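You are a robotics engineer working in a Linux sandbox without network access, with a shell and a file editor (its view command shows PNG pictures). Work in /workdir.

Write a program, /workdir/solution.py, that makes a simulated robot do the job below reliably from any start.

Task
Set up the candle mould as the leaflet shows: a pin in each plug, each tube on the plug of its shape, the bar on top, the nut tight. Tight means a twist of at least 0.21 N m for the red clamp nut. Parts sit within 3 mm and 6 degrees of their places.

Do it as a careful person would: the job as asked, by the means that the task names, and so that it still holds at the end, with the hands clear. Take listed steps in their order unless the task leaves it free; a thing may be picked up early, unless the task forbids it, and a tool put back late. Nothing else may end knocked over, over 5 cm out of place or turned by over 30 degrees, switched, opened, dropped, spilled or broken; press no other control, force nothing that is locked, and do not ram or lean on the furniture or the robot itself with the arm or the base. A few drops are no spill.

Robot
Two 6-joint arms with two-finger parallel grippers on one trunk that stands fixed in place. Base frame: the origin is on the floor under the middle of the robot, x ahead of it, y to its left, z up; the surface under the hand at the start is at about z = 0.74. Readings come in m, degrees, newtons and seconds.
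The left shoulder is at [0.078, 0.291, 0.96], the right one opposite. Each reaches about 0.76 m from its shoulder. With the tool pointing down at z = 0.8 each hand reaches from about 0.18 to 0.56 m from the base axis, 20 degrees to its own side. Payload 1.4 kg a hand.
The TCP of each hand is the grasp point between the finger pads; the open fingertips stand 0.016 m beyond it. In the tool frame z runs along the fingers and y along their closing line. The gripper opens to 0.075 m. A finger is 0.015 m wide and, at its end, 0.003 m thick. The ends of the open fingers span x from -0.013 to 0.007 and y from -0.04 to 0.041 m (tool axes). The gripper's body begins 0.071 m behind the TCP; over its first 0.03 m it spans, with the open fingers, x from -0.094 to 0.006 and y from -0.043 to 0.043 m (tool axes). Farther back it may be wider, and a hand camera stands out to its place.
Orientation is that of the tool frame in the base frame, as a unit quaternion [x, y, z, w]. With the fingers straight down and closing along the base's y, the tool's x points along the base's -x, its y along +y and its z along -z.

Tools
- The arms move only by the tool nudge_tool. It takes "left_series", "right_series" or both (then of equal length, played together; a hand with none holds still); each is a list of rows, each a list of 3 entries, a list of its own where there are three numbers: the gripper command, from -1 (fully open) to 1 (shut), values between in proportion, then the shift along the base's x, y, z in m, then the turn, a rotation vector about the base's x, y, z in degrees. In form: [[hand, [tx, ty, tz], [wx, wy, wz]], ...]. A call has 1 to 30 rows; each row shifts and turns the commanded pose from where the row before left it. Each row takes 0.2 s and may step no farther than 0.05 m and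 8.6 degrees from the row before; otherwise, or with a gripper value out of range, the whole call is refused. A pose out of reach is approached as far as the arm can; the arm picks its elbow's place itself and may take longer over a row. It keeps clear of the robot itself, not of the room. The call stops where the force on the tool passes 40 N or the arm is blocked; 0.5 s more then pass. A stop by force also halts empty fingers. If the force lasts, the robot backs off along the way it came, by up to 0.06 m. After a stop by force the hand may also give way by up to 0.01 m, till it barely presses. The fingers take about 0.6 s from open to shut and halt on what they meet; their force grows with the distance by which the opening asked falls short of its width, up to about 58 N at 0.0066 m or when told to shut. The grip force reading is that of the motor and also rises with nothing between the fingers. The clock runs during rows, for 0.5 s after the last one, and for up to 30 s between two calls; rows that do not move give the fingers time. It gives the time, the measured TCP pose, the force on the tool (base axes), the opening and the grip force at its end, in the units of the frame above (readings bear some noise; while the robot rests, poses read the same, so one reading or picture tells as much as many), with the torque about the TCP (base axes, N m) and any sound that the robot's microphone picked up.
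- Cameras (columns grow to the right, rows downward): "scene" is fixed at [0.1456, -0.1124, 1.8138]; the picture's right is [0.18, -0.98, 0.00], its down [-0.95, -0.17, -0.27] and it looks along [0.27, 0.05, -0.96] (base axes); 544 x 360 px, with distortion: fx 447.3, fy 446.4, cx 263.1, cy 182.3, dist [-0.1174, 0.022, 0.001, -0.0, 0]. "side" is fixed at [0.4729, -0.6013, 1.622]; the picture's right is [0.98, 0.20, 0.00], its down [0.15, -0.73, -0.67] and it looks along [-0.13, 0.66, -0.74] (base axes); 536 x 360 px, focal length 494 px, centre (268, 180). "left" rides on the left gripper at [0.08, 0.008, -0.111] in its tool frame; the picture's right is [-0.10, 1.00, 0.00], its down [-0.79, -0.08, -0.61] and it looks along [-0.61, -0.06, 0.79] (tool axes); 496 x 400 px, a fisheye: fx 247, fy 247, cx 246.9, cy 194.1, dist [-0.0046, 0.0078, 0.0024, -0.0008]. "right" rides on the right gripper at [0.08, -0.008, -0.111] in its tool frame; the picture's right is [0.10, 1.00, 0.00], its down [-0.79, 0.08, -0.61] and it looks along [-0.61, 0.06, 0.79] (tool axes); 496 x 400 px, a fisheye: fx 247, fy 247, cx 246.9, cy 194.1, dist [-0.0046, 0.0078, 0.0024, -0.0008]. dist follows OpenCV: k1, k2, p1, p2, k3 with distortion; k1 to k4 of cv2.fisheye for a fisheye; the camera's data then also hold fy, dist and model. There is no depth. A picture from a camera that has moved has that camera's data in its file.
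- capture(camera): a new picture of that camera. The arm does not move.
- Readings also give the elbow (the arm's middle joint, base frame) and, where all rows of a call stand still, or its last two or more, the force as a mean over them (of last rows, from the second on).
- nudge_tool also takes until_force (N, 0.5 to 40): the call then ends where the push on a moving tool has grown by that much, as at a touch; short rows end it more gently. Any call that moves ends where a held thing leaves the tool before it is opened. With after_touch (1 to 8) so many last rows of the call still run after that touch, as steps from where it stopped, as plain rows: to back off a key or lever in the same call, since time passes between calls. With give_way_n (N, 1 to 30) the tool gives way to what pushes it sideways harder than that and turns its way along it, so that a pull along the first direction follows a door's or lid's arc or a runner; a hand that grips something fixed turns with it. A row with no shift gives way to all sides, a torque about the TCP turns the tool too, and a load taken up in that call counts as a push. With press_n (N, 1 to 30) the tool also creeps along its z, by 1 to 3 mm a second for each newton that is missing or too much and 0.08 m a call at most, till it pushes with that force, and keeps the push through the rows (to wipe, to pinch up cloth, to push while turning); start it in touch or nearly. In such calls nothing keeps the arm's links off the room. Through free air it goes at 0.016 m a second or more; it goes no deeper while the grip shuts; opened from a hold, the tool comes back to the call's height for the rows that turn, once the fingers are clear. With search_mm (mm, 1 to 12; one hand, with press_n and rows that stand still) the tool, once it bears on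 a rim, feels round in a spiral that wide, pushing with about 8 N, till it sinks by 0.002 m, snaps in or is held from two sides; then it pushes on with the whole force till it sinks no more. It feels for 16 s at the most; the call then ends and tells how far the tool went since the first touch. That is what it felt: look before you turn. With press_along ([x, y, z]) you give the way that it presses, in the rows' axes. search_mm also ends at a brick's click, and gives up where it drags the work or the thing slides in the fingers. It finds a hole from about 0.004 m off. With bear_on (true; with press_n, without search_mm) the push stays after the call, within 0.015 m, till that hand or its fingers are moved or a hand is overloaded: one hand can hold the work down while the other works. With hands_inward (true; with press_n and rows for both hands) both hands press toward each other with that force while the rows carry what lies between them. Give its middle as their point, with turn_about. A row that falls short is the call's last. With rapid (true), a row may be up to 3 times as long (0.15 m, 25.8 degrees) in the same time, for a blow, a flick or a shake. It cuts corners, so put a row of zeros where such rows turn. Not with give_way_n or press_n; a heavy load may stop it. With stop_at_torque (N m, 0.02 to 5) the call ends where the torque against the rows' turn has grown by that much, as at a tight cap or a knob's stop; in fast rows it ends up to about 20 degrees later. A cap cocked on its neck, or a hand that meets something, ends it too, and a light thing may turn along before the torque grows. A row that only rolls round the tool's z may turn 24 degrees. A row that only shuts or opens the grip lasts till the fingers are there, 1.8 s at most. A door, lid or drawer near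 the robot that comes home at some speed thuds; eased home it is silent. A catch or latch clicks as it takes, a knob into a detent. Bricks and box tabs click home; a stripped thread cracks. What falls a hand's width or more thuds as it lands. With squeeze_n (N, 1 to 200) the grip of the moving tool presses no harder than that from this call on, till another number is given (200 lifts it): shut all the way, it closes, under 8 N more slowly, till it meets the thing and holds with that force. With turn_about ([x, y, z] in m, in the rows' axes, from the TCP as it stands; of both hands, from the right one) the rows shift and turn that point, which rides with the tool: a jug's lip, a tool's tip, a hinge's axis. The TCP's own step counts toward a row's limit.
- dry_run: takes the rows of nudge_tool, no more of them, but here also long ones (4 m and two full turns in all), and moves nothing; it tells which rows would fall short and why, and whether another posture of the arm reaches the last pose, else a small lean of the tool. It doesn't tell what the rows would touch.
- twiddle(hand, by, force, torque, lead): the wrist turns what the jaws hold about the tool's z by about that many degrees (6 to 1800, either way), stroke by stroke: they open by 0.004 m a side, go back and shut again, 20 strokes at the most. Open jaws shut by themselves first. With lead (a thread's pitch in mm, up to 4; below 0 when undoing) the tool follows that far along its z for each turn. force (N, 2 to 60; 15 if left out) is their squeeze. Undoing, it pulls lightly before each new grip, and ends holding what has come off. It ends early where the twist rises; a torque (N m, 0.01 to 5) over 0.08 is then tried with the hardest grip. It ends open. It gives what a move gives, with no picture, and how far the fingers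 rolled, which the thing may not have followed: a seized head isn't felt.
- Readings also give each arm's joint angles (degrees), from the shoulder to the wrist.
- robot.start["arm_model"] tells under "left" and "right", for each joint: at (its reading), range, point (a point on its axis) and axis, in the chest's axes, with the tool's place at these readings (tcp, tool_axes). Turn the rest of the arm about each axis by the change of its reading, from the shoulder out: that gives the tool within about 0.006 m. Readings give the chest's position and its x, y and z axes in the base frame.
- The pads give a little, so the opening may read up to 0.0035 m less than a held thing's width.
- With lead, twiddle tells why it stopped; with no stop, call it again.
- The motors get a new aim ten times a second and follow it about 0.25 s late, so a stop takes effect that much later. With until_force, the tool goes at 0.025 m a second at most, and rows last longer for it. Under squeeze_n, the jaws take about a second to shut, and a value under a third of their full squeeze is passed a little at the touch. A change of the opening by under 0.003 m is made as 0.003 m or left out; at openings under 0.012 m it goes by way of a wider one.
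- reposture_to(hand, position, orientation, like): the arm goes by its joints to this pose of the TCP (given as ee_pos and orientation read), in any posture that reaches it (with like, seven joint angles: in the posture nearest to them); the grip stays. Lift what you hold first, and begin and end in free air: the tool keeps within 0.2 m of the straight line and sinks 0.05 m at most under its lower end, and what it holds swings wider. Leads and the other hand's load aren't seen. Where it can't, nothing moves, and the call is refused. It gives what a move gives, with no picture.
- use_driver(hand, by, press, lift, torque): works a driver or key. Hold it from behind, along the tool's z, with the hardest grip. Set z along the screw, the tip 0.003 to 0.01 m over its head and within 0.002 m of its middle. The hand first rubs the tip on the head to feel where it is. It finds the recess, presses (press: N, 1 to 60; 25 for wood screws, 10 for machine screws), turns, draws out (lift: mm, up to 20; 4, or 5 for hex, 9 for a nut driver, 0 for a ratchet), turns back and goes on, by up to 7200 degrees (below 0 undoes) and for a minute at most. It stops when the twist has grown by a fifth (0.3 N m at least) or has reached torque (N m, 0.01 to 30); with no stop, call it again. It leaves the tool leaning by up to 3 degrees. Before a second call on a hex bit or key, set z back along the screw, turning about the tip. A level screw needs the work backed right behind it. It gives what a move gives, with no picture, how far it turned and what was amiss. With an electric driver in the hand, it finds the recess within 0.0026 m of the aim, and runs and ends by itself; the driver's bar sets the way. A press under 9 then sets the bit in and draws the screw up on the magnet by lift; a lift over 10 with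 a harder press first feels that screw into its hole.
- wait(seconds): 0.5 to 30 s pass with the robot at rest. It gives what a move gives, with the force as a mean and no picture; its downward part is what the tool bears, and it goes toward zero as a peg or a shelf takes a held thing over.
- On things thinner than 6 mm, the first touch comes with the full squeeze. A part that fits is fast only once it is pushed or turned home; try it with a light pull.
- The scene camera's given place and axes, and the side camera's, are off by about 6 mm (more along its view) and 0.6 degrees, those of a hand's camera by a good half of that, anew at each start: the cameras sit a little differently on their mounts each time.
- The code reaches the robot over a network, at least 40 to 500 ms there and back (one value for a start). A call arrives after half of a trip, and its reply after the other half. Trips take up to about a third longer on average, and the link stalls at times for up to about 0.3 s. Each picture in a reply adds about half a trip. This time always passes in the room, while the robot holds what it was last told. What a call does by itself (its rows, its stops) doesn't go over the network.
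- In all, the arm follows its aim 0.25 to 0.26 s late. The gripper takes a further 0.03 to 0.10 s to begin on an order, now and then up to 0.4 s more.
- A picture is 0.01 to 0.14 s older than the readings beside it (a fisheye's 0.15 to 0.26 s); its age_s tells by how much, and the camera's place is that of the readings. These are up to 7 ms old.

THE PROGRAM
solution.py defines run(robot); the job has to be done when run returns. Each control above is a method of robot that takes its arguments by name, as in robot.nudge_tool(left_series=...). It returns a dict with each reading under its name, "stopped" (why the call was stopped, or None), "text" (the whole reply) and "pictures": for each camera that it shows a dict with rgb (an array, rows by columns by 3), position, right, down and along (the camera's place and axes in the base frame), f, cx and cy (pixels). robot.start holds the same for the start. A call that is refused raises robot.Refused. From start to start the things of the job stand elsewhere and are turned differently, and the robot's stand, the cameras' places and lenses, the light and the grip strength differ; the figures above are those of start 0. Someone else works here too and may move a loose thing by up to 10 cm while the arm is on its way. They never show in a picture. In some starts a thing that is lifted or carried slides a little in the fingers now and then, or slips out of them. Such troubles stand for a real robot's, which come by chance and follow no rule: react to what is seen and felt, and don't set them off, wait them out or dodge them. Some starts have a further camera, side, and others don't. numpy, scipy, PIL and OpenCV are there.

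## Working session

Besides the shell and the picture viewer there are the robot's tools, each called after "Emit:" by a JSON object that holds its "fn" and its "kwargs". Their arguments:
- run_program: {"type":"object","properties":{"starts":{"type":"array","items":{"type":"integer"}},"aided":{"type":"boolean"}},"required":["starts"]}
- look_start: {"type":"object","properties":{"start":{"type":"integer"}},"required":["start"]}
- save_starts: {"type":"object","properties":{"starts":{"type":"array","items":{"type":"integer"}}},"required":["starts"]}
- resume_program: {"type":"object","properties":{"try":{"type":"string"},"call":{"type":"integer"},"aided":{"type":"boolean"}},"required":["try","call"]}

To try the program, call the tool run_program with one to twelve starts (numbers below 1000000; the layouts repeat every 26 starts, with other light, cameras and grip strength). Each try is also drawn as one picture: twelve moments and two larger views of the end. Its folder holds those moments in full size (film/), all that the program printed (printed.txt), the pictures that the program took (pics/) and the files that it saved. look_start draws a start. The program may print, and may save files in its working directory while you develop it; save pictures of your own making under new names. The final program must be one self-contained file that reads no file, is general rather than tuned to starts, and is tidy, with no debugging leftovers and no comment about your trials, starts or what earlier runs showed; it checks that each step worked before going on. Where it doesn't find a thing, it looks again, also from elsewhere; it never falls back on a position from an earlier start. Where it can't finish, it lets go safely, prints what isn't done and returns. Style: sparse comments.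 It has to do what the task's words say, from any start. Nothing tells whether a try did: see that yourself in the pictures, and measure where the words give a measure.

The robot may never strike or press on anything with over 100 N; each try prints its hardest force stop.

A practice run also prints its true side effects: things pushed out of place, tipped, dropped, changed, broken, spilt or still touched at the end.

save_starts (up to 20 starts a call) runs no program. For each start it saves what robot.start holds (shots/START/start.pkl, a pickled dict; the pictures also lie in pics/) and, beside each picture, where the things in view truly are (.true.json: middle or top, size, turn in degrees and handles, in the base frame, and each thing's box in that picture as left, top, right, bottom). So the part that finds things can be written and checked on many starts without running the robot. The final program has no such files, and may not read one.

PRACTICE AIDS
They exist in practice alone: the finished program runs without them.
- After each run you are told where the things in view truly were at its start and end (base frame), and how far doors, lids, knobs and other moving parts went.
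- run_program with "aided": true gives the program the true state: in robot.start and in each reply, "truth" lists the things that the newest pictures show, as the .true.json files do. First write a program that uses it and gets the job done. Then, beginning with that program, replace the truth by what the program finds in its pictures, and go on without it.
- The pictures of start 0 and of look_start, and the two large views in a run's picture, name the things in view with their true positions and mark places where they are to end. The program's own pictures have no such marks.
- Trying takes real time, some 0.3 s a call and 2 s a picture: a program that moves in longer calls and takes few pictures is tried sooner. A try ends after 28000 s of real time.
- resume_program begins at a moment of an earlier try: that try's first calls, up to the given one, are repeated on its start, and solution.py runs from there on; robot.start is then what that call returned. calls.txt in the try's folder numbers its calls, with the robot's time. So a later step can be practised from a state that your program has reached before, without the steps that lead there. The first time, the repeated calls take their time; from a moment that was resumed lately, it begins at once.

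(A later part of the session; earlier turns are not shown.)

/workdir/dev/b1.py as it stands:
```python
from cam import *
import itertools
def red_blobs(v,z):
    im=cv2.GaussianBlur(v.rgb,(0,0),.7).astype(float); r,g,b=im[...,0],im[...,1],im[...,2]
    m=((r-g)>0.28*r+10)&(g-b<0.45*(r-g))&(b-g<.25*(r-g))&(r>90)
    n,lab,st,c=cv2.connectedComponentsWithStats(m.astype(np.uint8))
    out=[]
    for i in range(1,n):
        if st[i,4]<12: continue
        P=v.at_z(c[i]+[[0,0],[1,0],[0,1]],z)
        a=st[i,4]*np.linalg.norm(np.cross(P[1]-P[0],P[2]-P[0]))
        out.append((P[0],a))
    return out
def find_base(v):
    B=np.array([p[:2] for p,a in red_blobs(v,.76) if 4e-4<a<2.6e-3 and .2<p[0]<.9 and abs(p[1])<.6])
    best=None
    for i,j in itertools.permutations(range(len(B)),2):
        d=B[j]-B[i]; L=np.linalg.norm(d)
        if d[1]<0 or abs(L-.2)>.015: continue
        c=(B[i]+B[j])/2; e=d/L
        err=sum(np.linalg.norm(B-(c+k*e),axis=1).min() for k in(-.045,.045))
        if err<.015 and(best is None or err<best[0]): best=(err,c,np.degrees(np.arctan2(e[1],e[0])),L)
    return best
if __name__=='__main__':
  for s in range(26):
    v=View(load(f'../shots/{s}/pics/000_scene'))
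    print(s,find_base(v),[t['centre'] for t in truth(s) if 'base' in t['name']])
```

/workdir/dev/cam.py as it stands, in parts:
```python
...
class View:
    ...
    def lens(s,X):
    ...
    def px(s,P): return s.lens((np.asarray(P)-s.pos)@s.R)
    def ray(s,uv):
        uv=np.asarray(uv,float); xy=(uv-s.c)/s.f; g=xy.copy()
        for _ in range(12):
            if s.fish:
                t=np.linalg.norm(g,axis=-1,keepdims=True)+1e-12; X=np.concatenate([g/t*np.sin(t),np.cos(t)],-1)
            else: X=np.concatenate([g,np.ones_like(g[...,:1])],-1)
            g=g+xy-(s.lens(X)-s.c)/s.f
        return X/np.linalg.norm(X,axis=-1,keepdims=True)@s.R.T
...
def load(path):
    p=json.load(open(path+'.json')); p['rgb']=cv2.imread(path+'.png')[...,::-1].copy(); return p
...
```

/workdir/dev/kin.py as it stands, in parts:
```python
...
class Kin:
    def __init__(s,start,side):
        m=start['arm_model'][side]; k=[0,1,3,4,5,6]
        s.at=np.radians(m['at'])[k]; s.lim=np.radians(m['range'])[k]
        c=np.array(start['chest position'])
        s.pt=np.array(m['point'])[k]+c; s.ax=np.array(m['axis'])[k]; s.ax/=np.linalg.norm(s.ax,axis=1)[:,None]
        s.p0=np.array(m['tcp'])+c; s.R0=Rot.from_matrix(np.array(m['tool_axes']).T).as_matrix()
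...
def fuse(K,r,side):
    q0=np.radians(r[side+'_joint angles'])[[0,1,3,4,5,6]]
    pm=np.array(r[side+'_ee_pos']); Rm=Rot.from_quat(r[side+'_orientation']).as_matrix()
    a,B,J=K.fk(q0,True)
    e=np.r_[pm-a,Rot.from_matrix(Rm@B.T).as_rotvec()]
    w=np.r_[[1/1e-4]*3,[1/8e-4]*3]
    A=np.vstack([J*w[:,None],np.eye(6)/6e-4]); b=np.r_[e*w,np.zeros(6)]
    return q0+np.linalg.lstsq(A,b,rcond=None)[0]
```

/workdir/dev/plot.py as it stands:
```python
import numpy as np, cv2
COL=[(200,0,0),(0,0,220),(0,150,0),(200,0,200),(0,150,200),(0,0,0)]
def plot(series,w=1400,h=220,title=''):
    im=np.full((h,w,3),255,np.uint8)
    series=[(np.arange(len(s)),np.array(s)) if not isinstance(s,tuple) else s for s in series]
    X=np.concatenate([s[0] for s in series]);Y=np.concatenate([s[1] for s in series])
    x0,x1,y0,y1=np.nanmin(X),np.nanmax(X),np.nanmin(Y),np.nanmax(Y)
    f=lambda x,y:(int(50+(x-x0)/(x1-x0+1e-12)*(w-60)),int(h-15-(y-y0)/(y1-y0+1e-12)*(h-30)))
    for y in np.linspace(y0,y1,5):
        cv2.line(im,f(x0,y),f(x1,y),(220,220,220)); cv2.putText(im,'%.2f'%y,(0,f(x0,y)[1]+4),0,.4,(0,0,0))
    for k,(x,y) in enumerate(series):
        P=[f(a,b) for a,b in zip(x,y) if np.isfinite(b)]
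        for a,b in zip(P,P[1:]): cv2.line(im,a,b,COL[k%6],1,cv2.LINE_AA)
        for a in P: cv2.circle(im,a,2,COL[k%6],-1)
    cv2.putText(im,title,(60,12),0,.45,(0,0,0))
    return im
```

```bash
cd /workdir
cd dev; cat > arm0.py <<'E'
import numpy as np, cv2, itertools
from scipy.spatial.transform import Rotation as Rot
rad=np.radians
def rot(axis,a):
    a=np.asarray(a,float); R=np.zeros(a.shape+(3,3)); i,j=(axis+1)%3,(axis+2)%3
    R[...,axis,axis]=1; R[...,i,i]=R[...,j,j]=np.cos(a); R[...,j,i]=np.sin(a); R[...,i,j]=-np.sin(a)
    return R
def expm(w): return Rot.from_rotvec(w).as_matrix()
def logm(R): return Rot.from_matrix(R).as_rotvec()
def tool_frame(azimuth,tilt): return rot(2,azimuth)@rot(1,np.pi-np.asarray(tilt))
class Chain:
    def __init__(s,start,side):
        m=start['arm_model'][side]; k=[0,1,3,4,5,6]
        g=np.sign(m['axis'][0][2]); s.sign=np.array([g,1,1,1,g,g]); s.zero=rad([0,0,0,0,90,0])
        q=(rad(m['at'])[k]-s.zero)*s.sign
        s.lim=np.sort((rad(m['range'])[k]-s.zero[:,None])*s.sign[:,None])
        P=np.array(m['point'])[k]+start['chest position']; tcp=np.array(m['tcp'])+start['chest position']
        s.root=np.r_[P[0,:2],P[1,2]]; s.l0=np.linalg.norm(P[1]-s.root)
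        s.l1=np.linalg.norm(P[2]-P[1]); s.l2=np.linalg.norm(P[3]-P[2])
        d=rot(2,-q[0])@(P[3]-P[2]); s.bend=q[1]+q[2]-np.arctan2(d[0],d[2])
        A=rot(2,q[0])@rot(1,q[1:4].sum()); s.l3=(P[4]-P[3])@A[:,2]
        s.tip=(tcp-P[3]-s.l3*A[:,2])@(A@rot(0,q[4])@rot(2,q[5]))
    def joints(s,q):
        q=np.asarray(q); Y=rot(2,q[...,0])
        A=Y@rot(1,q[...,1]+q[...,2]+q[...,3])
        p1=s.root+s.l0*Y[...,0]; p2=p1+s.l1*(Y@rot(1,q[...,1]))[...,2]
        p3=p2+s.l2*(Y@rot(1,q[...,1]+q[...,2]-s.bend))[...,2]; p4=p3+s.l3*A[...,2]
        R=A@rot(0,q[...,4])@rot(2,q[...,5])
        return [p1,p2,p3,p4,p4+R@s.tip],R
    def fk(s,q):
        P,R=s.joints(q); return P[4],R
    def ik(s,p,R):
        w=p-R@s.tip-s.root; yaw=np.arctan2(w[...,1],w[...,0]); L=rot(2,-yaw)@R
        pitch=np.arctan2(L[...,0,2],L[...,2,2])%(2*np.pi); q5=-np.arcsin(np.clip(L[...,1,2],-1,1)); q6=np.arctan2(L[...,1,0],L[...,1,1])
        r=np.hypot(w[...,0],w[...,1])-s.l0-s.l3*np.sin(pitch); z=w[...,2]-s.l3*np.cos(pitch)
        e=np.arccos(np.clip((r*r+z*z-s.l1**2-s.l2**2)/(2*s.l1*s.l2),-1,1))
        q2=np.arctan2(r,z)-np.arctan2(s.l2*np.sin(e),s.l1+s.l2*np.cos(e)); q3=e+s.bend
        return np.stack([yaw,q2,q3,pitch-q2-q3,q5,q6],-1)
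    def margin(s,q):
        m=np.minimum(q-s.lim[:,0],s.lim[:,1]-q).min(-1)
        return np.degrees(np.minimum(m,(q[...,2]-s.bend-rad(8))/3))
    def jac(s,q):
        p,R=s.fk(q); P,Rs=s.fk(q+1e-6*np.eye(6))
        return np.hstack([P-p,logm(Rs@R.T)]).T/1e-6
    def read(s,r,side):
        q=(rad(r[side+'_joint angles'])[[0,1,3,4,5,6]]-s.zero)*s.sign
        p,R=s.fk(q); e=np.r_[r[side+'_ee_pos']-p,logm(Rot.from_quat(r[side+'_orientation']).as_matrix()@R.T)]
        w=np.repeat([1/1.5e-4,1/8e-4],3)
        return q+np.linalg.lstsq(np.vstack([s.jac(q)*w[:,None],np.eye(6)/6e-4]),np.r_[e*w,np.zeros(6)],rcond=None)[0]
E
python3 - <<'E'
from arm0 import *
import pickle
np.set_printoptions(precision=5,suppress=True,linewidth=200)
for st in (0,4,9,18):
  s=pickle.load(open(f'../shots/{st}/start.pkl','rb'))
  for side in('left','right'):
    C=Chain(s,side); q=C.read(s,side); p,R=C.fk(q)
    print(C.root,np.array([C.l0,C.l1,C.l2,C.l3,np.degrees(C.bend)]),C.tip,p-s[side+'_ee_pos'],np.abs(C.ik(p,R)-q).max())
log=pickle.load(open('../runs/005_start0/log.pkl','rb'))
C=Chain(log[0][2],'left'); E=[]
for _,_,r in log:
    q=(rad(r['left_joint angles'])[[0,1,3,4,5,6]]-C.zero)*C.sign
    E.append(C.fk(q)[0]-r['left_ee_pos'])
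print(np.mean(E,0),np.std(E,0),np.degrees(C.lim))
E
```

```text
[0.0601 0.3    0.9599] [ 0.01999  0.26403  0.25219  0.07403 13.75417] [0.044   0.00006 0.16624] [-0.00008  0.00007 -0.00002] 4.440892098500626e-16
[ 0.0601 -0.3     0.9599] [ 0.01999  0.26396  0.25217  0.07399 13.76727] [ 0.044   -0.0001   0.16626] [ 0.00013 -0.00008 -0.     ] 2.220446049250313e-16
[0.0602 0.3001 0.96  ] [ 0.02     0.26404  0.25224  0.07401 13.74545] [ 0.04407 -0.00003  0.16632] [ 0.00001 -0.00019 -0.00007] 3.3306690738754696e-16
[ 0.0602 -0.2999  0.96  ] [ 0.02003  0.26397  0.25224  0.07398 13.76145] [ 0.04392 -0.00002  0.16632] [ 0.00012 -0.00001 -0.00005] 6.661338147750939e-16
[0.0598 0.2999 0.9599] [ 0.01997  0.26405  0.25225  0.07398 13.74255] [0.04401 0.00002 0.16631] [-0.00013 -0.00011 -0.00016] 8.881784197001252e-16
[ 0.0598 -0.3001  0.9599] [ 0.01997  0.26399  0.25224  0.07392 13.75497] [0.04406 0.00007 0.16633] [-0.0001  -0.00004 -0.00004] 8.881784197001252e-16
[0.0601 0.2999 0.9601] [ 0.02001  0.26395  0.25227  0.07406 13.78109] [ 0.04395 -0.00003  0.16625] [ 0.00004 -0.00008  0.00002] 8.881784197001252e-16
[ 0.0601 -0.3001  0.9601] [ 0.01996  0.26397  0.2522   0.07404 13.77061] [ 0.04401 -0.00001  0.16628] [-0.00006 -0.00008  0.00002] 1.1102230246251565e-15
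[ 0.00011  0.00009 -0.00005] [0.00021 0.00023 0.00024] [[-173.  148.]
 [ -88.  118.]
 [   2.  175.]
 [ -88.   88.]
 [ -88.   88.]
 [-118.  118.]]
```

```bash
cd /workdir/dev; cat > rec.py <<'E'
import pickle as _pk
class Rec:
    def __init__(s,robot):
        s._r=robot; s.start=robot.start; s.Refused=robot.Refused; s.log=[('start',{},robot.start)]
    def __getattr__(s,n):
        f=getattr(s._r,n)
        def g(**k):
            r=f(**k); s.log.append((n,k,r)); return r
        return g
    def note(s,*a): s.log.append(('note',a,{}))
    def save(s): _pk.dump(s.log,open('log.pkl','wb'))
E
cat > e_cal.py <<'E'
def run(robot):
    robot=Rec(robot)
    try: cal(robot)
    finally: robot.save()
def cal(robot):
    s=robot.start; C={k:Chain(s,k) for k in('left','right')}
    cmd={k:(np.array(s[k+'_ee_pos']),Rot.from_quat(s[k+'_orientation']).as_matrix()) for k in C}
    def rows_to(k,q,g=-1,n=None):
        q0=C[k].ik(*cmd[k]); p1,R1=C[k].fk(q)
        n=n or int(max(2,np.abs(q-q0).max()/rad(7),np.linalg.norm(p1-cmd[k][0])/.035,np.linalg.norm(logm(R1@cmd[k][1].T))/rad(6.5)))+1
        rows=[]
        for t in np.arange(1,n+1)/n:
            p,R=C[k].fk(q0+(q-q0)*t)
            rows.append([g,(p-cmd[k][0]).tolist(),np.degrees(logm(R@cmd[k][1].T)).tolist()]); cmd[k]=(p,R)
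        return rows+[[g,[0,0,0],[0,0,0]]]
    def go(k,q,g=-1):
        r=robot.nudge_tool(**{k+'_series':rows_to(k,q,g)})
        if r['stopped'] or 'reach' in r['text']: print(r['text'])
        return r
    park={k:C[k].ik(np.array([.2,.5*g,.99]),tool_frame(g*rad(50),0.1)) for k,g in(('left',1),('right',-1))}
    robot.nudge_tool(left_series=rows_to('left',park['left'],n=20),right_series=rows_to('right',park['right'],n=20))
    v=View(robot.capture(camera='scene')['pictures']['scene'])
    _,c,yaw,_=find_base(v); print(c,yaw); robot.note('base',c,yaw)
    e=np.array([np.cos(rad(yaw)),np.sin(rad(yaw))]); u=np.array([e[1],-e[0]])
    rng=np.random.default_rng(int(c[0]*1e5))
    for k in C:
        qs=[]
        while len(qs)<18:
            p=np.r_[c+u*rng.uniform(-.12,0)+e*rng.uniform(-.1,.1),rng.uniform(.895,.96)]
            az=np.arctan2(*(p-C[k].root)[1::-1])
            R=tool_frame(az+rad(rng.uniform(-35,35)),rad(rng.uniform(0,45)))@rot(2,rad(rng.uniform(-45,45)))
            q=C[k].ik(p,R)
            cam=p+R@[.08,0,-.111]; d=(np.r_[c,.76]-cam); d/=np.linalg.norm(d)
            if C[k].margin(q)>3 and cam[2]>.93 and (d@R)[0]>-.62: qs.append(q)
        order=[qs.pop(0)]
        while qs: order.append(qs.pop(int(np.argmin([np.abs(q-order[-1]).max() for q in qs]))))
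        up=C[k].ik(np.array([.33,.2*np.sign(C[k].root[1]),.97]),tool_frame(0,.2))
        go(k,up)
        for i,q in enumerate(order):
            g=[-1,-1,-.5,0,.5,1][i%6]
            go(k,q,g); robot.capture(camera=k)
        go(k,up); go(k,park[k])
E
(cat arm0.py; sed -n '/^class View/,/^def load/p' cam.py | sed '$d'; sed -n '/^def red_blobs/,/^if __name/p' b1.py | sed '$d'; cat rec.py e_cal.py) > ../solution.py
```

```text
(no output)
```

Emit:
{"fn": "run_program", "kwargs": {"starts": [0,3,4], "aided": true}}

```text
start 0: the program ran to its end; ended at 116 s after 80 calls; force stops 0; side effects: none; picture: runs/006_start0/film.png
truly, at the start (base frame, m): wick pin middle [0.395, -0.145, 0.793], turned -57.0 degrees; wick pin middle [0.425, -0.126, 0.793], turned -57.0 degrees; wick pin middle [0.455, -0.106, 0.793], turned -57.0 degrees; wick pin middle [0.485, -0.087, 0.793], turned -57.0 degrees; round mould tube middle [0.568, 0.186, 0.775], turned 140.0 degrees; square mould tube middle [0.353, 0.316, 0.775], turned 22.0 degrees; oval mould tube middle [0.565, 0.085, 0.775], turned -101.0 degrees; hexagonal mould tube middle [0.517, 0.406, 0.775], turned 115.0 degrees; wick bar middle [0.331, 0.132, 0.745], turned 83.0 degrees; red clamp nut middle [0.558, -0.028, 0.747], turned -121.0 degrees; indigo ring tile middle [0.349, -0.415, 0.754], turned -82.0 degrees; orange ring tile middle [0.349, -0.327, 0.754], turned -82.0 degrees; magenta ring tile middle [0.423, -0.415, 0.754], turned -98.0 degrees; candle mould base middle [0.48, 0.145, 0.796], turned -90.0 degrees; yellow ring tile middle [0.423, -0.327, 0.754], turned -98.0 degrees; green ring tile middle [0.349, -0.239, 0.754], turned -98.0 degrees
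truly, at the end (base frame, m): wick pin middle [0.395, -0.145, 0.793], turned -57.0 degrees; wick pin middle [0.425, -0.126, 0.793], turned -57.0 degrees; wick pin middle [0.455, -0.106, 0.793], turned -57.0 degrees; wick pin middle [0.485, -0.087, 0.793], turned -57.0 degrees; round mould tube middle [0.568, 0.186, 0.775], turned 140.0 degrees; square mould tube middle [0.353, 0.316, 0.775], turned 22.0 degrees; oval mould tube middle [0.565, 0.085, 0.775], turned -101.0 degrees; hexagonal mould tube middle [0.517, 0.406, 0.775], turned 115.0 degrees; wick bar middle [0.331, 0.132, 0.745], turned 83.0 degrees; red clamp nut middle [0.558, -0.028, 0.747], turned -121.0 degrees; indigo ring tile middle [0.349, -0.415, 0.754], turned -82.0 degrees; orange ring tile middle [0.349, -0.327, 0.754], turned -82.0 degrees; magenta ring tile middle [0.423, -0.415, 0.754], turned -98.0 degrees; yellow ring tile middle [0.423, -0.327, 0.754], turned -98.0 degrees; green ring tile middle [0.349, -0.239, 0.754], turned -98.0 degrees; vermilion ring tile middle [0.497, -0.415, 0.754], turned -94.0 degrees
[0.4724023  0.15132462] 90.57251175609515

start 3: the program ran to its end; ended at 96 s after 80 calls; force stops 0; side effects: none; picture: runs/006_start3/film.png
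truly, at the start (base frame, m): wick pin middle [0.44, -0.191, 0.793], turned -96.0 degrees; wick pin middle [0.476, -0.195, 0.793], turned -96.0 degrees; wick pin middle [0.512, -0.198, 0.793], turned -96.0 degrees; wick pin middle [0.548, -0.202, 0.793], turned -96.0 degrees; round mould tube middle [0.472, 0.197, 0.775], turned -5.0 degrees; square mould tube middle [0.542, 0.207, 0.775], turned -42.0 degrees; oval mould tube middle [0.619, 0.004, 0.775], turned 122.0 degrees; hexagonal mould tube middle [0.384, 0.259, 0.775], turned -27.0 degrees; wick bar middle [0.374, -0.087, 0.745], turned -98.0 degrees; red clamp nut middle [0.477, -0.28, 0.747], turned -178.0 degrees; orange ring tile middle [0.399, -0.477, 0.754], turned -82.0 degrees; indigo ring tile middle [0.399, -0.565, 0.754], turned -82.0 degrees; green ring tile middle [0.399, -0.389, 0.754], turned -98.0 degrees; yellow ring tile middle [0.473, -0.477, 0.754], turned -98.0 degrees; magenta ring tile middle [0.473, -0.565, 0.754], turned -98.0 degrees; teal ring tile middle [0.473, -0.389, 0.754], turned -86.0 degrees
truly, at the end (base frame, m): wick pin middle [0.44, -0.191, 0.793], turned -96.0 degrees; wick pin middle [0.476, -0.195, 0.793], turned -96.0 degrees; wick pin middle [0.512, -0.198, 0.793], turned -96.0 degrees; wick pin middle [0.548, -0.202, 0.793], turned -96.0 degrees; round mould tube middle [0.472, 0.197, 0.775], turned -5.0 degrees; square mould tube middle [0.542, 0.207, 0.775], turned -42.0 degrees; oval mould tube middle [0.619, 0.004, 0.775], turned 122.0 degrees; hexagonal mould tube middle [0.384, 0.259, 0.775], turned -27.0 degrees; wick bar middle [0.374, -0.087, 0.745], turned -98.0 degrees; red clamp nut middle [0.477, -0.28, 0.747], turned -178.0 degrees; orange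 ring tile middle [0.399, -0.477, 0.754], turned -82.0 degrees; indigo ring tile middle [0.399, -0.565, 0.754], turned -82.0 degrees; green ring tile middle [0.399, -0.389, 0.754], turned -98.0 degrees; yellow ring tile middle [0.473, -0.477, 0.754], turned -98.0 degrees; magenta ring tile middle [0.473, -0.565, 0.754], turned -98.0 degrees; teal ring tile middle [0.473, -0.389, 0.754], turned -86.0 degrees
[ 0.5357535  -0.00788917] 90.43332108207902

start 4: the program ran to its end; ended at 102 s after 80 calls; force stops 0; side effects: none; picture: runs/006_start4/film.png
truly, at the start (base frame, m): wick pin middle [0.376, -0.024, 0.793], turned -145.0 degrees; wick pin middle [0.397, -0.053, 0.793], turned -145.0 degrees; wick pin middle [0.418, -0.083, 0.793], turned -145.0 degrees; wick pin middle [0.438, -0.112, 0.793], turned -145.0 degrees; round mould tube middle [0.398, 0.075, 0.775], turned 152.0 degrees; square mould tube middle [0.769, 0.143, 0.775], turned 98.0 degrees; oval mould tube middle [0.537, -0.127, 0.775], turned -49.0 degrees; hexagonal mould tube middle [0.742, 0.239, 0.775], turned 11.0 degrees; wick bar middle [0.567, 0.135, 0.745], turned -131.0 degrees; red clamp nut middle [0.596, -0.069, 0.747], turned -112.0 degrees; teal ring tile middle [0.272, -0.185, 0.754], turned -131.0 degrees; green ring tile middle [0.219, -0.133, 0.754], turned -143.0 degrees; violet ring tile middle [0.324, -0.238, 0.754], turned -135.0 degrees; wick pin block middle [0.408, -0.066, 0.753], turned -145.0 degrees; yellow ring tile middle [0.209, -0.247, 0.754], turned -143.0 degrees; orange ring tile middle [0.157, -0.195, 0.754], turned -127.0 degrees
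truly, at the end (base frame, m): wick pin middle [0.376, -0.024, 0.793], turned -145.0 degrees; wick pin middle [0.397, -0.053, 0.793], turned -145.0 degrees; wick pin middle [0.418, -0.083, 0.793], turned -145.0 degrees; wick pin middle [0.438, -0.112, 0.793], turned -145.0 degrees; round mould tube middle [0.398, 0.075, 0.775], turned 152.0 degrees; square mould tube middle [0.769, 0.143, 0.775], turned 98.0 degrees; oval mould tube middle [0.537, -0.127, 0.775], turned -49.0 degrees; hexagonal mould tube middle [0.742, 0.239, 0.775], turned 11.0 degrees; wick bar middle [0.567, 0.135, 0.745], turned -131.0 degrees; red clamp nut middle [0.596, -0.069, 0.747], turned -112.0 degrees; leaflet middle [0.22, -0.644, 0.873], turned -135.0 degrees; amber ring tile middle [0.252, -0.414, 0.754], turned -135.0 degrees; vermilion ring tile middle [0.2, -0.362, 0.754], turned -139.0 degrees; blue ring tile middle [0.314, -0.352, 0.754], turned -139.0 degrees; magenta ring tile middle [0.147, -0.31, 0.754], turned -143.0 degrees; lime ring tile middle [0.262, -0.3, 0.754], turned -135.0 degrees
[0.58263913 0.06045717] 44.510911672107426
```

```bash
cd /workdir; ls runs/
```

```text
003_start4
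004_start0
005_start0
006_start0
006_start3
006_start4
```

```bash
cd /workdir/dev; python3 - <<'E'
import pickle,cv2,numpy as np
ims=[]
for st in (0,3,4):
    log=pickle.load(open(f'../runs/006_start{st}/log.pkl','rb'))
    P=[p['rgb'] for n,k,r in log if n=='capture' for p in r['pictures'].values()]
    ims.append(np.hstack([P[i] for i in (3,6,23,28)]))
cv2.imwrite('/tmp/a.png',np.vstack(ims)[...,::-1])
print([r for n,k,r in log if n=='capture'][3]['text'])
E
```

```text
taken
```

View /tmp/a.png

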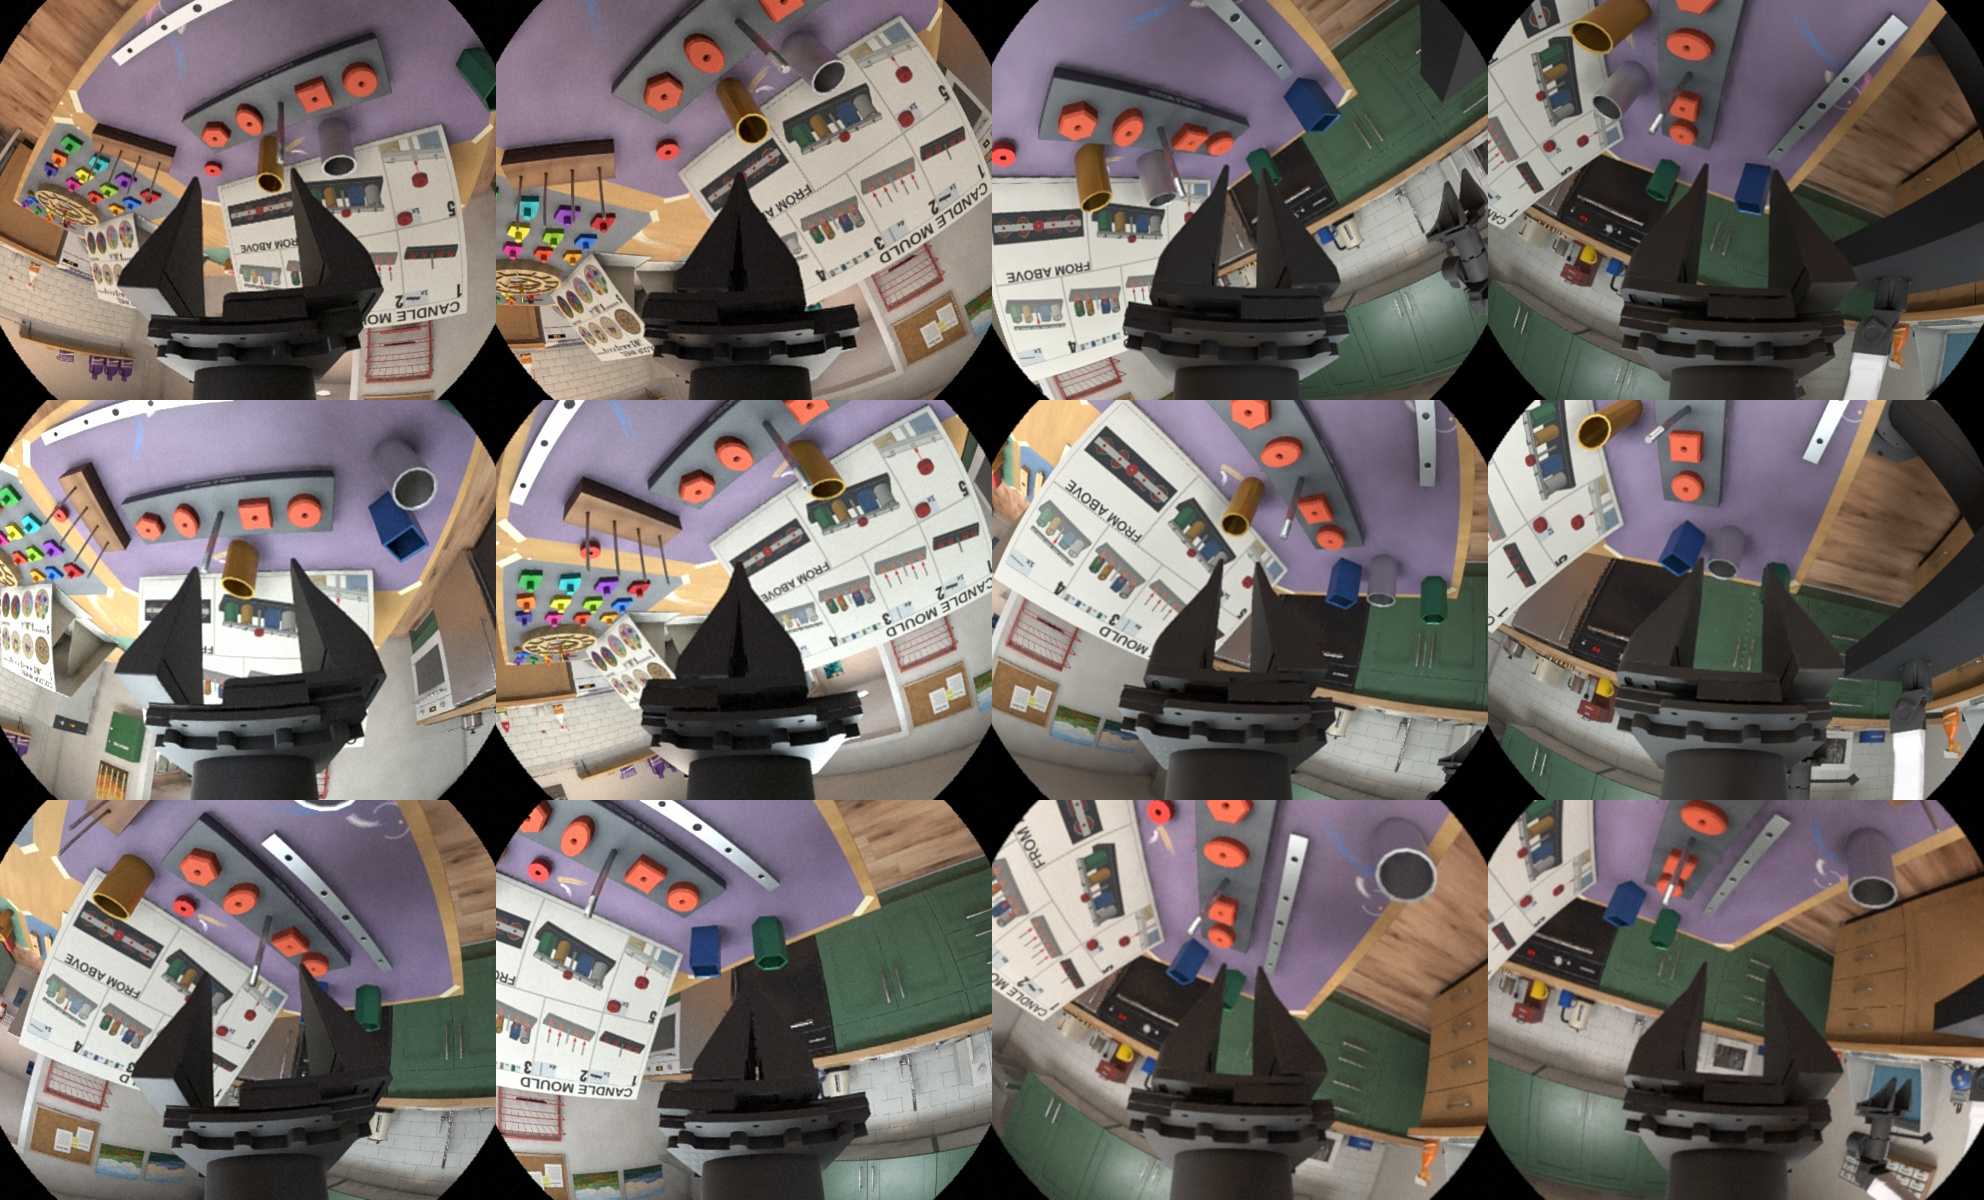

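```bash
cd /workdir/dev; python3 - <<'E'
import cv2,numpy as np
a=cv2.imread('../runs/004_start0/pics/009_left.png'); b=cv2.imread('../runs/004_start0/pics/020_left.png')
A=cv2.resize(a[95:250,75:395],None,fx=6,fy=6,interpolation=cv2.INTER_CUBIC)
A=(255*(A/255.)**.7).astype(np.uint8)
B=cv2.resize(b[120:190,45:365],None,fx=6,fy=6,interpolation=cv2.INTER_CUBIC)
cv2.imwrite('/tmp/a.png',np.vstack([A,B]))
E
```

```text
(no output)
```

View /tmp/a.png

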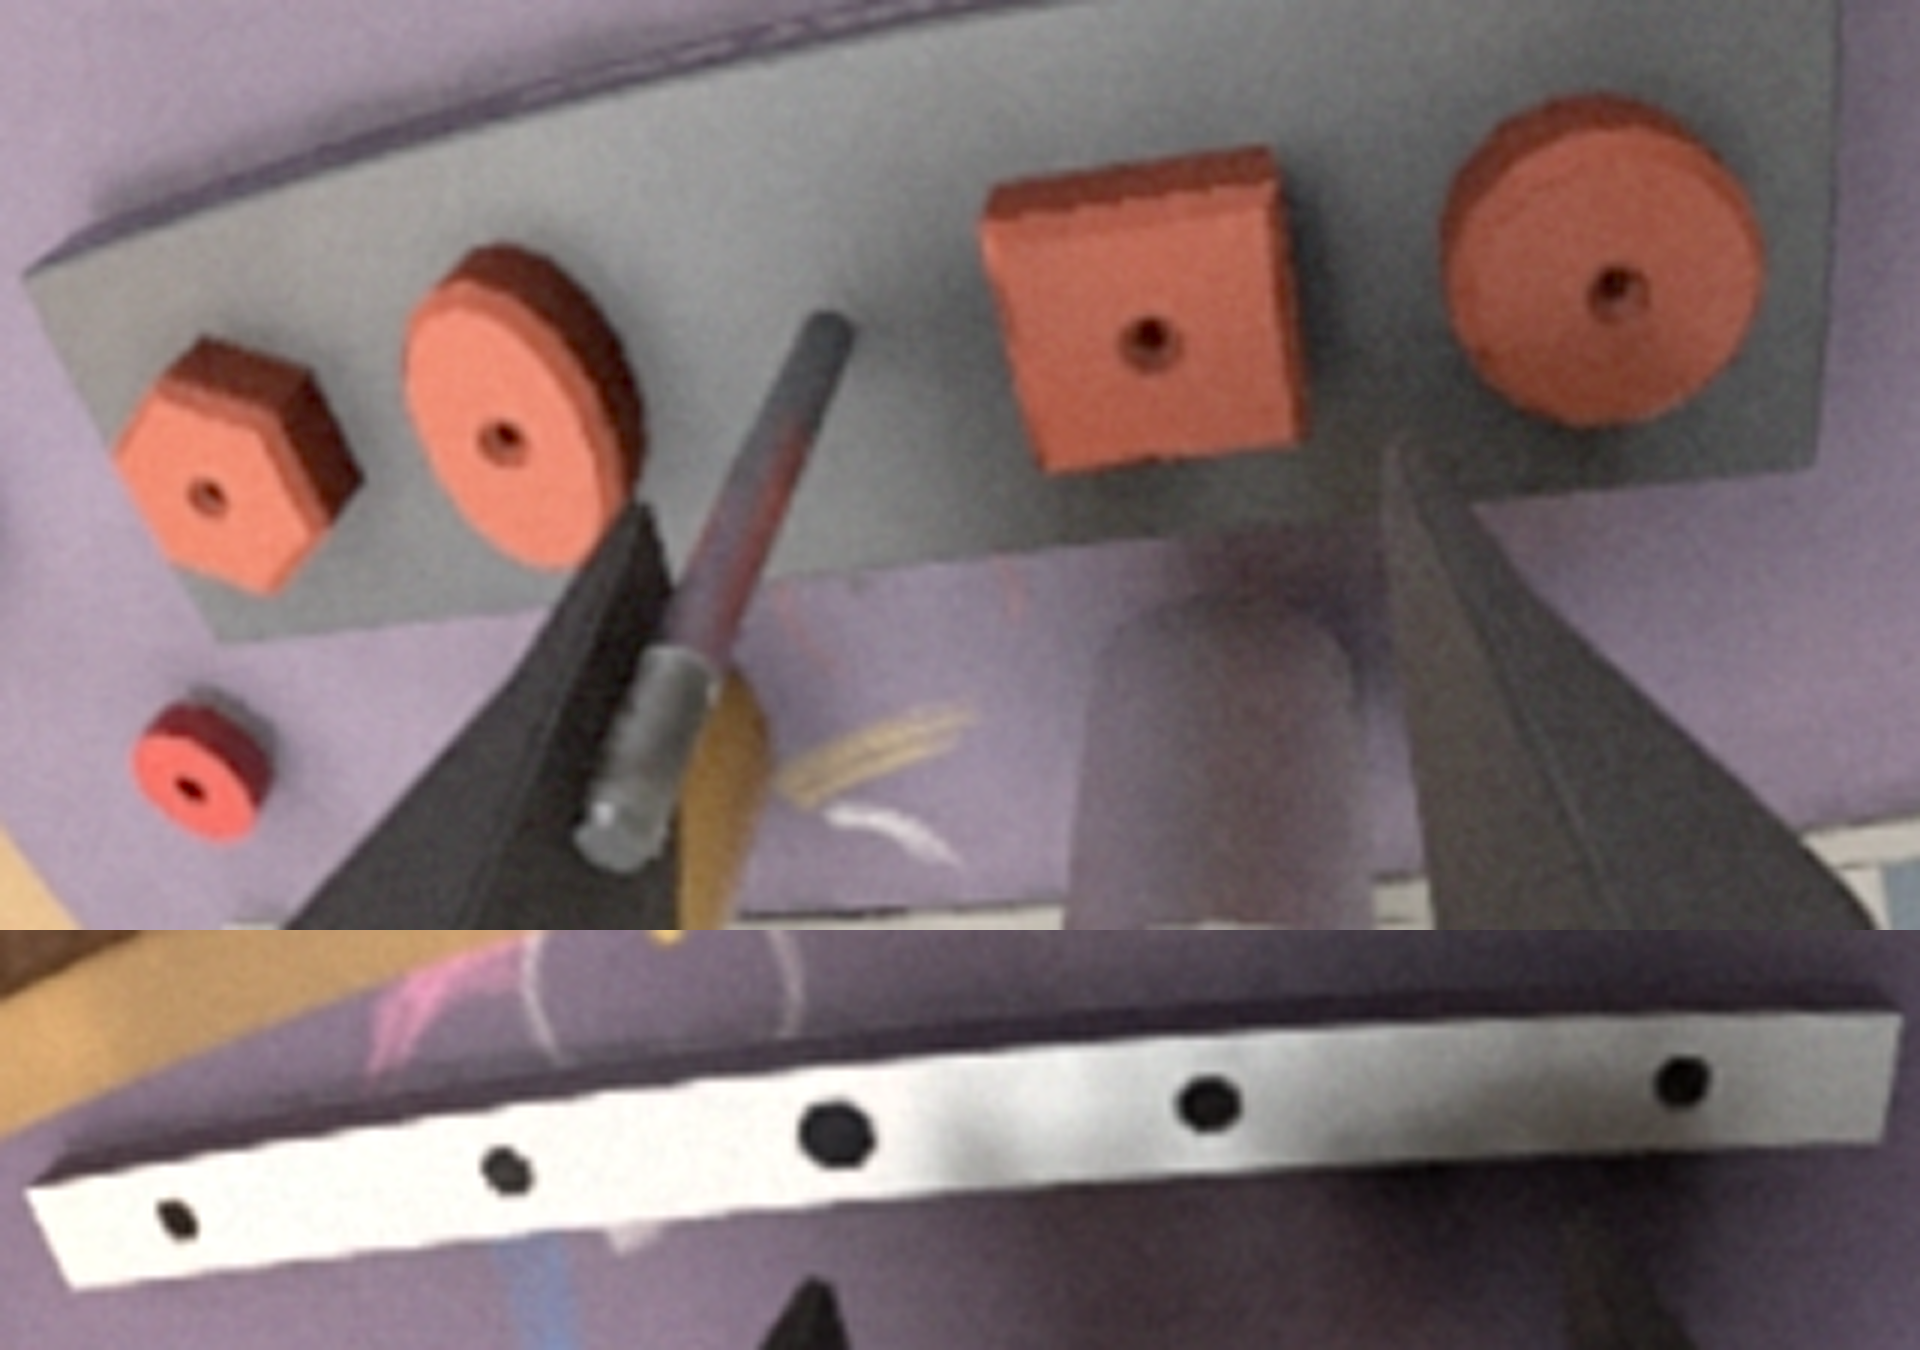

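```bash
cd /workdir/dev; cat > edge.py <<'E'
from cam import *; from arm0 import *
from b1 import red_blobs
def sample(img,uv):
    uv=np.asarray(uv,np.float32); sh=uv.shape[:-1]; u=uv.reshape(sh[0],-1,2)
    return cv2.remap(img,u[...,0],u[...,1],cv2.INTER_LINEAR,borderMode=cv2.BORDER_REPLICATE).reshape(sh+img.shape[2:])
def find_edges(v,uv,n,w,reach):
    s=np.arange(-reach-1.5,reach+1.51,.5); t=n[:,::-1]*[1,-1]
    g=uv[:,None,None]+s[None,:,None,None]*n[:,None,None]+np.array([-1,0,1])[None,None,:,None]*t[:,None,None]
    c=sample(v.img,g).mean(2); d=c[:,:-2]-c[:,2:]; s=s[1:-1]
    e=np.where(np.any(w,axis=1)[:,None],np.einsum('nkc,nc->nk',d,w),np.linalg.norm(d,axis=2)/1.7)
    peak=(e[:,1:-1]>=e[:,:-2])&(e[:,1:-1]>=e[:,2:])
    sc=np.where(peak,e[:,1:-1],0)*np.exp(-.5*(s[1:-1]/reach)**2)
    k=sc.argmax(1)+1; i=np.arange(len(k)); a,b,c=e[i,k-1],e[i,k],e[i,k+1]
    off=s[k]+.5*np.clip(.5*(a-c)/np.minimum(a-2*b+c,-1e-6),-1,1)
    return off,np.where(sc.max(1)>0,b,0)
def outline(kind,a,b=None,n=36):
    if kind=='ell':
        t=np.arange(n)*2*np.pi/n; b=b or a
        P=np.c_[a*np.cos(t),b*np.sin(t)]; N=np.c_[b*np.cos(t),a*np.sin(t)]
        return P,N/np.linalg.norm(N,axis=1)[:,None]
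    m=kind; k=n//m; ang=np.repeat(np.arange(m)*2*np.pi/m+(np.pi/2 if m==6 else 0),k); N=np.c_[np.cos(ang),np.sin(ang)]
    u=np.tile(np.linspace(-.78,.78,k),m)*a*np.tan(np.pi/m)
    return N*a+u[:,None]*N[:,::-1]*[-1,1],N
def draw(v,uvs,scale=3,crop=None):
    im=cv2.resize(np.ascontiguousarray(v.rgb[...,::-1]),None,fx=scale,fy=scale,interpolation=cv2.INTER_CUBIC)
    for uv,c in uvs:
        for u in np.reshape(uv,(-1,2)):
            if np.all(np.abs(u)<2000): cv2.circle(im,tuple(np.round(((u+.5)*scale-.5)*16).astype(int)),20,c,-1,cv2.LINE_AA,4)
    if crop: im=im[crop[1]*scale:crop[3]*scale,crop[0]*scale:crop[2]*scale]
    return im
E
cat > basegeo.py <<'E'
from edge import *
np.set_printoptions(precision=3,suppress=True,linewidth=200)
names='a b r s ox oy h z0 z1 z2 c hole bias pbias hz'.split()
G0=np.array([45,100,19.5,17.5,14.5,23,18,12,20,23,2.5,3.7,0,0,23])*1e-3
RED=np.array([1,-.6,-.4]); 
def model(g,cam,sel=None):
    a,b,r,s,ox,oy,h,z0,z1,z2,c,hole=g[:12]
    Ps=[];Ns=[];W=[];K=[]; out=[]
    for i,(x,o) in enumerate([(b,outline('ell',r)),(a,outline(4,s)),(-a,outline('ell',ox,oy)),(-b,outline(6,h))]):
        P,N=o; P=P+[x,0]; d=((cam[:2]-P)*N).sum(1)
        k=sel[i] if sel else np.where(d>0,0,np.where(-d/(cam[2]-z1)<(c/(z2-z1)),1,2)); out.append(k)
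        Ps.append(np.c_[P-N*(c*(k==2))[:,None],np.array([z0,z1,z2])[k]]); Ns.append(N); W+=[RED]*len(P); K+=[0]*len(P)
        P,N=outline('ell',hole,n=10); Ps.append(np.c_[P+[x,0],[g[14]]*10]); Ns.append(N); W+=[[-.7,-.2,-.1]]*10; K+=[1]*10
    for N,L,H,n in(((0,1),.04,.13,24),((0,-1),.04,.13,24),((1,0),.135,.036,10),((-1,0),.135,.036,10)):
        N=np.array(N,float); P=N*L+np.linspace(-H,H,n)[:,None]*N[::-1]
        Ps.append(np.c_[P,[z0]*n]); Ns.append([N]*n); W+=[[-.5,1,-.5] if (cam[:2]-P[0])@N<0 else [.1,.8,.1]]*n; K+=[2]*n
    N=np.vstack(Ns); return np.vstack(Ps),np.c_[N,0*N[:,0]],np.array(W,float),np.array(K),out
def match(v,P,N,W,reach):
    uv=v.px(P); T=np.cross(N,[0,0,1]); t=v.px(P+1e-4*T)-uv; n=t[:,::-1]*[1,-1]; n/=np.linalg.norm(n,axis=1)[:,None]
    n*=np.sign(((v.px(P+1e-4*N)-uv)*n).sum(1))[:,None]
    off,st=find_edges(v,uv,n,W,reach)
    ok=(uv>3).all(1)&(uv<[v.w-4,v.h-4]).all(1)
    return uv+off[:,None]*n,n,st*ok
def posejac(v,P,n):
    uv=v.px(P); J=[]
    for k in range(3):
        e=np.eye(3)[k]*1e-6; J.append(((v.px(P-e)-uv)*n).sum(1)/1e-6)
    for k in range(3):
        e=np.eye(3)[k]*1e-6; J.append(((v.px(P-np.cross(e,P-v.pos))-uv)*n).sum(1)/1e-6)
    return np.array(J).T
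def weights(st,K,res,c):
    return np.clip((st-np.array([8,8,3])[K])/np.array([15,15,6])[K],0,1)*np.array([1,.6,.5])[K]/(1+(res/c)**2)**2
def init(v,g):
    C=np.array([[g[1],0,.02],[g[0],0,.02],[-g[0],0,.02],[-g[1],0,.02]])
    im=cv2.GaussianBlur(v.img,(0,0),1); r,gg,b=im[...,0],im[...,1],im[...,2]
    m=(((r-gg)>0.3*r+8)&(gg-b<0.4*(r-gg))&(b-gg<.2*(r-gg))).astype(np.float32); m=cv2.GaussianBlur(m,(0,0),3)
    P,N=outline('ell',.01,n=6); ins=np.vstack([c+np.c_[P,0*P[:,0]] for c in C]); outs=np.vstack([c+2.9*np.c_[P,0*P[:,0]] for c in C])
    best=(-9,)
    for roll in rad([-4,0,4]):
        R=v.R@rot(2,roll); ui=v.lens((ins-v.pos)@R); uo=v.lens((outs-v.pos)@R)
        sh=np.mgrid[-36:37:2,-36:37:2].reshape(2,-1).T
        sc=sample(m,ui[None]+sh[:,None]).mean(1)-sample(m,uo[None]+sh[:,None]).mean(1)
        k=sc.argmax()
        if sc[k]>best[0]: best=(sc[k],ui+sh[k])
    d=v.ray(best[1]); e=ins-v.pos; e/=np.linalg.norm(e,axis=1)[:,None]
    v.R=Rot.align_vectors(e,d)[0].as_matrix()@v.R
    return best[0]
def refine(v,g,reaches=(8,6,4,3,2,1.5,1.5)):
    p0,R0=v.pos.copy(),v.R.copy(); pr=np.diag(1/np.array([.02]*3+[.1]*3)**2)
    for reach in reaches:
        P,N,W,K,_=model(g,v.pos); m,n,st=match(v,P,N,W,reach)
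        if reach>4: st=st*(K==0)
        for it in range(3):
            res=((m-v.px(P))*n).sum(1); w=weights(st,K,res,max(.8,reach/1.5))/.5**2; J=posejac(v,P,n)
            H=J.T@(J*w[:,None])+pr; dx=np.linalg.solve(H,J.T@(w*res)-pr@np.r_[v.pos-p0,logm(v.R@R0.T)])
            v.pos=v.pos+dx[:3]; v.R=expm(dx[3:])@v.R
    return H,w*.25,res,K
if __name__=='__main__':
    V=[]
    for st in(0,3,4):
        log=pickle.load(open(f'../runs/006_start{st}/log.pkl','rb'))
        for i,(nm,k,r) in enumerate(log):
            if nm=='note': _,c,yaw=k; Rb=rot(2,rad(yaw)); tb=np.r_[c,.74]
            if nm=='nudge_tool': last=r
            if nm=='capture' and k['camera']!='scene':
                v=View(r['pictures'][k['camera']]); v.img=v.rgb.astype(np.float32); v.read=(v.pos,v.R); v.side=k['camera']; v.st=st; v.last=last; v.i=i
                v.pos=(v.pos-tb)@Rb; v.R=Rb.T@v.R; v.base=(tb,Rb)
                v.sc=init(v,G0); v.H,w,res,K=refine(v,G0); v.q=w[K==0].sum(); V.append(v)
    print(np.array([v.q for v in V]).round())
    g=G0.copy(); U=[v for v in V if v.q>70]
    for it in range(6):
        Hs=np.eye(len(g))/.003**2; bs=Hs@(G0-g); rs=[]
        for v in U:
            v.H,_,_,_=refine(v,g,(2,1.5))
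            P,N,W,K,sel=model(g,v.pos); m,n,st=match(v,P,N,W,2); res=((m-v.px(P))*n).sum(1)-g[12]*1e3*(K==0)-g[13]*1e3*(K==2); w=weights(st,K,res,.8)/.25
            J=posejac(v,P,n); Jg=np.array([((v.px(model(g+1e-6*e,v.pos,sel)[0])-v.px(P))*n).sum(1)/1e-6 for e in np.eye(len(g))]).T
            Jg[:,12]=1e3*(K==0); Jg[:,13]=1e3*(K==2)
            A=J.T@(J*w[:,None]); B=J.T@(Jg*w[:,None]); Ai=np.linalg.inv(A)
            Hs+=Jg.T@(Jg*w[:,None])-B.T@Ai@B; bs+=Jg.T@(w*res)-B.T@Ai@(J.T@(w*res)); rs.append([np.sqrt((w*res**2)[K==k].sum()/(1e-9+w[K==k].sum())) for k in range(3)]+[w[K==k].mean()/4 for k in range(3)])
        Hs[1,1]+=1e14; bs[1]+=1e14*(G0[1]-g[1]); Hs[7,7]+=1e12
        g+=np.linalg.solve(Hs,bs); print(dict(zip(names,np.round(g*1e3,2).tolist())),np.mean(rs,0))
    for v in V: v.H,w,res,K=refine(v,g,(3,2,1.5,1.5)); v.q=w[K==0].sum()
    for v in V: v.img=None
    pickle.dump((V,g),open('/tmp/V.pkl','wb'))
    cv2.imwrite('/tmp/a.png',np.vstack([np.hstack([draw(v,[(v.px(model(g,v.pos)[0]),(0,255,0))],3,(80,0,400,200)) for v in V[k:k+9:8]]) for k in(0,45)]))
E
time python3 basegeo.py
```

```text
[61. 59. 67. 78. 66. 43. 49. 47. 56. 67. 70. 65. 78. 86. 83. 69. 65. 61. 69. 66. 62. 61. 60. 46. 56. 61. 58. 56. 65. 41. 40. 41. 71. 49. 42. 40. 73. 74. 76. 83. 82. 45. 67. 73. 50. 65. 33. 33. 33.
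 69. 75. 36. 51. 26. 63. 69. 73. 67. 67. 65. 62. 69. 38. 52. 75. 72. 46. 60. 63. 69. 69. 76. 58. 59. 58. 66. 48. 69. 72. 49. 66. 69. 74. 81. 73. 76. 73. 67. 66. 61. 43. 65. 65. 51. 63. 56. 59. 58.
 49. 57. 53. 55. 60. 52.  5. 60. 67. 68.]
{'a': 44.55, 'b': 100.0, 'r': 19.57, 's': 17.7, 'ox': 14.57, 'oy': 23.07, 'h': 18.11, 'z0': 12.0, 'z1': 23.08, 'z2': 25.57, 'c': 2.18, 'hole': 3.37, 'bias': -0.24, 'pbias': -0.08, 'hz': 25.72} [0.368 0.572 0.288 0.476 0.196 0.15 ]
{'a': 44.27, 'b': 100.0, 'r': 19.53, 's': 17.65, 'ox': 14.65, 'oy': 23.03, 'h': 17.99, 'z0': 12.0, 'z1': 25.18, 'z2': 26.73, 'c': 1.22, 'hole': 3.29, 'bias': -0.31, 'pbias': -0.14, 'hz': 27.38} [0.349 0.415 0.301 0.515 0.33  0.167]
{'a': 44.13, 'b': 100.0, 'r': 19.58, 's': 17.69, 'ox': 14.78, 'oy': 23.1, 'h': 18.01, 'z0': 12.0, 'z1': 26.38, 'z2': 28.15, 'c': 1.4, 'hole': 3.35, 'bias': -0.45, 'pbias': -0.19, 'hz': 28.03} [0.324 0.277 0.352 0.541 0.438 0.197]
{'a': 44.08, 'b': 100.0, 'r': 19.63, 's': 17.73, 'ox': 14.88, 'oy': 23.14, 'h': 18.06, 'z0': 12.0, 'z1': 26.82, 'z2': 28.68, 'c': 1.43, 'hole': 3.36, 'bias': -0.53, 'pbias': -0.2, 'hz': 28.27} [0.322 0.281 0.337 0.538 0.435 0.207]
{'a': 44.08, 'b': 100.0, 'r': 19.62, 's': 17.73, 'ox': 14.9, 'oy': 23.12, 'h': 18.06, 'z0': 12.0, 'z1': 26.95, 'z2': 28.8, 'c': 1.43, 'hole': 3.35, 'bias': -0.53, 'pbias': -0.2, 'hz': 28.34} [0.336 0.298 0.364 0.522 0.421 0.195]
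{'a': 44.08, 'b': 100.0, 'r': 19.62, 's': 17.72, 'ox': 14.9, 'oy': 23.12, 'h': 18.08, 'z0': 12.0, 'z1': 26.99, 'z2': 28.83, 'c': 1.43, 'hole': 3.35, 'bias': -0.54, 'pbias': -0.2, 'hz': 28.36} [0.336 0.302 0.366 0.521 0.418 0.193]
real	0m7.437s
user	0m7.039s
sys	0m0.547s
```

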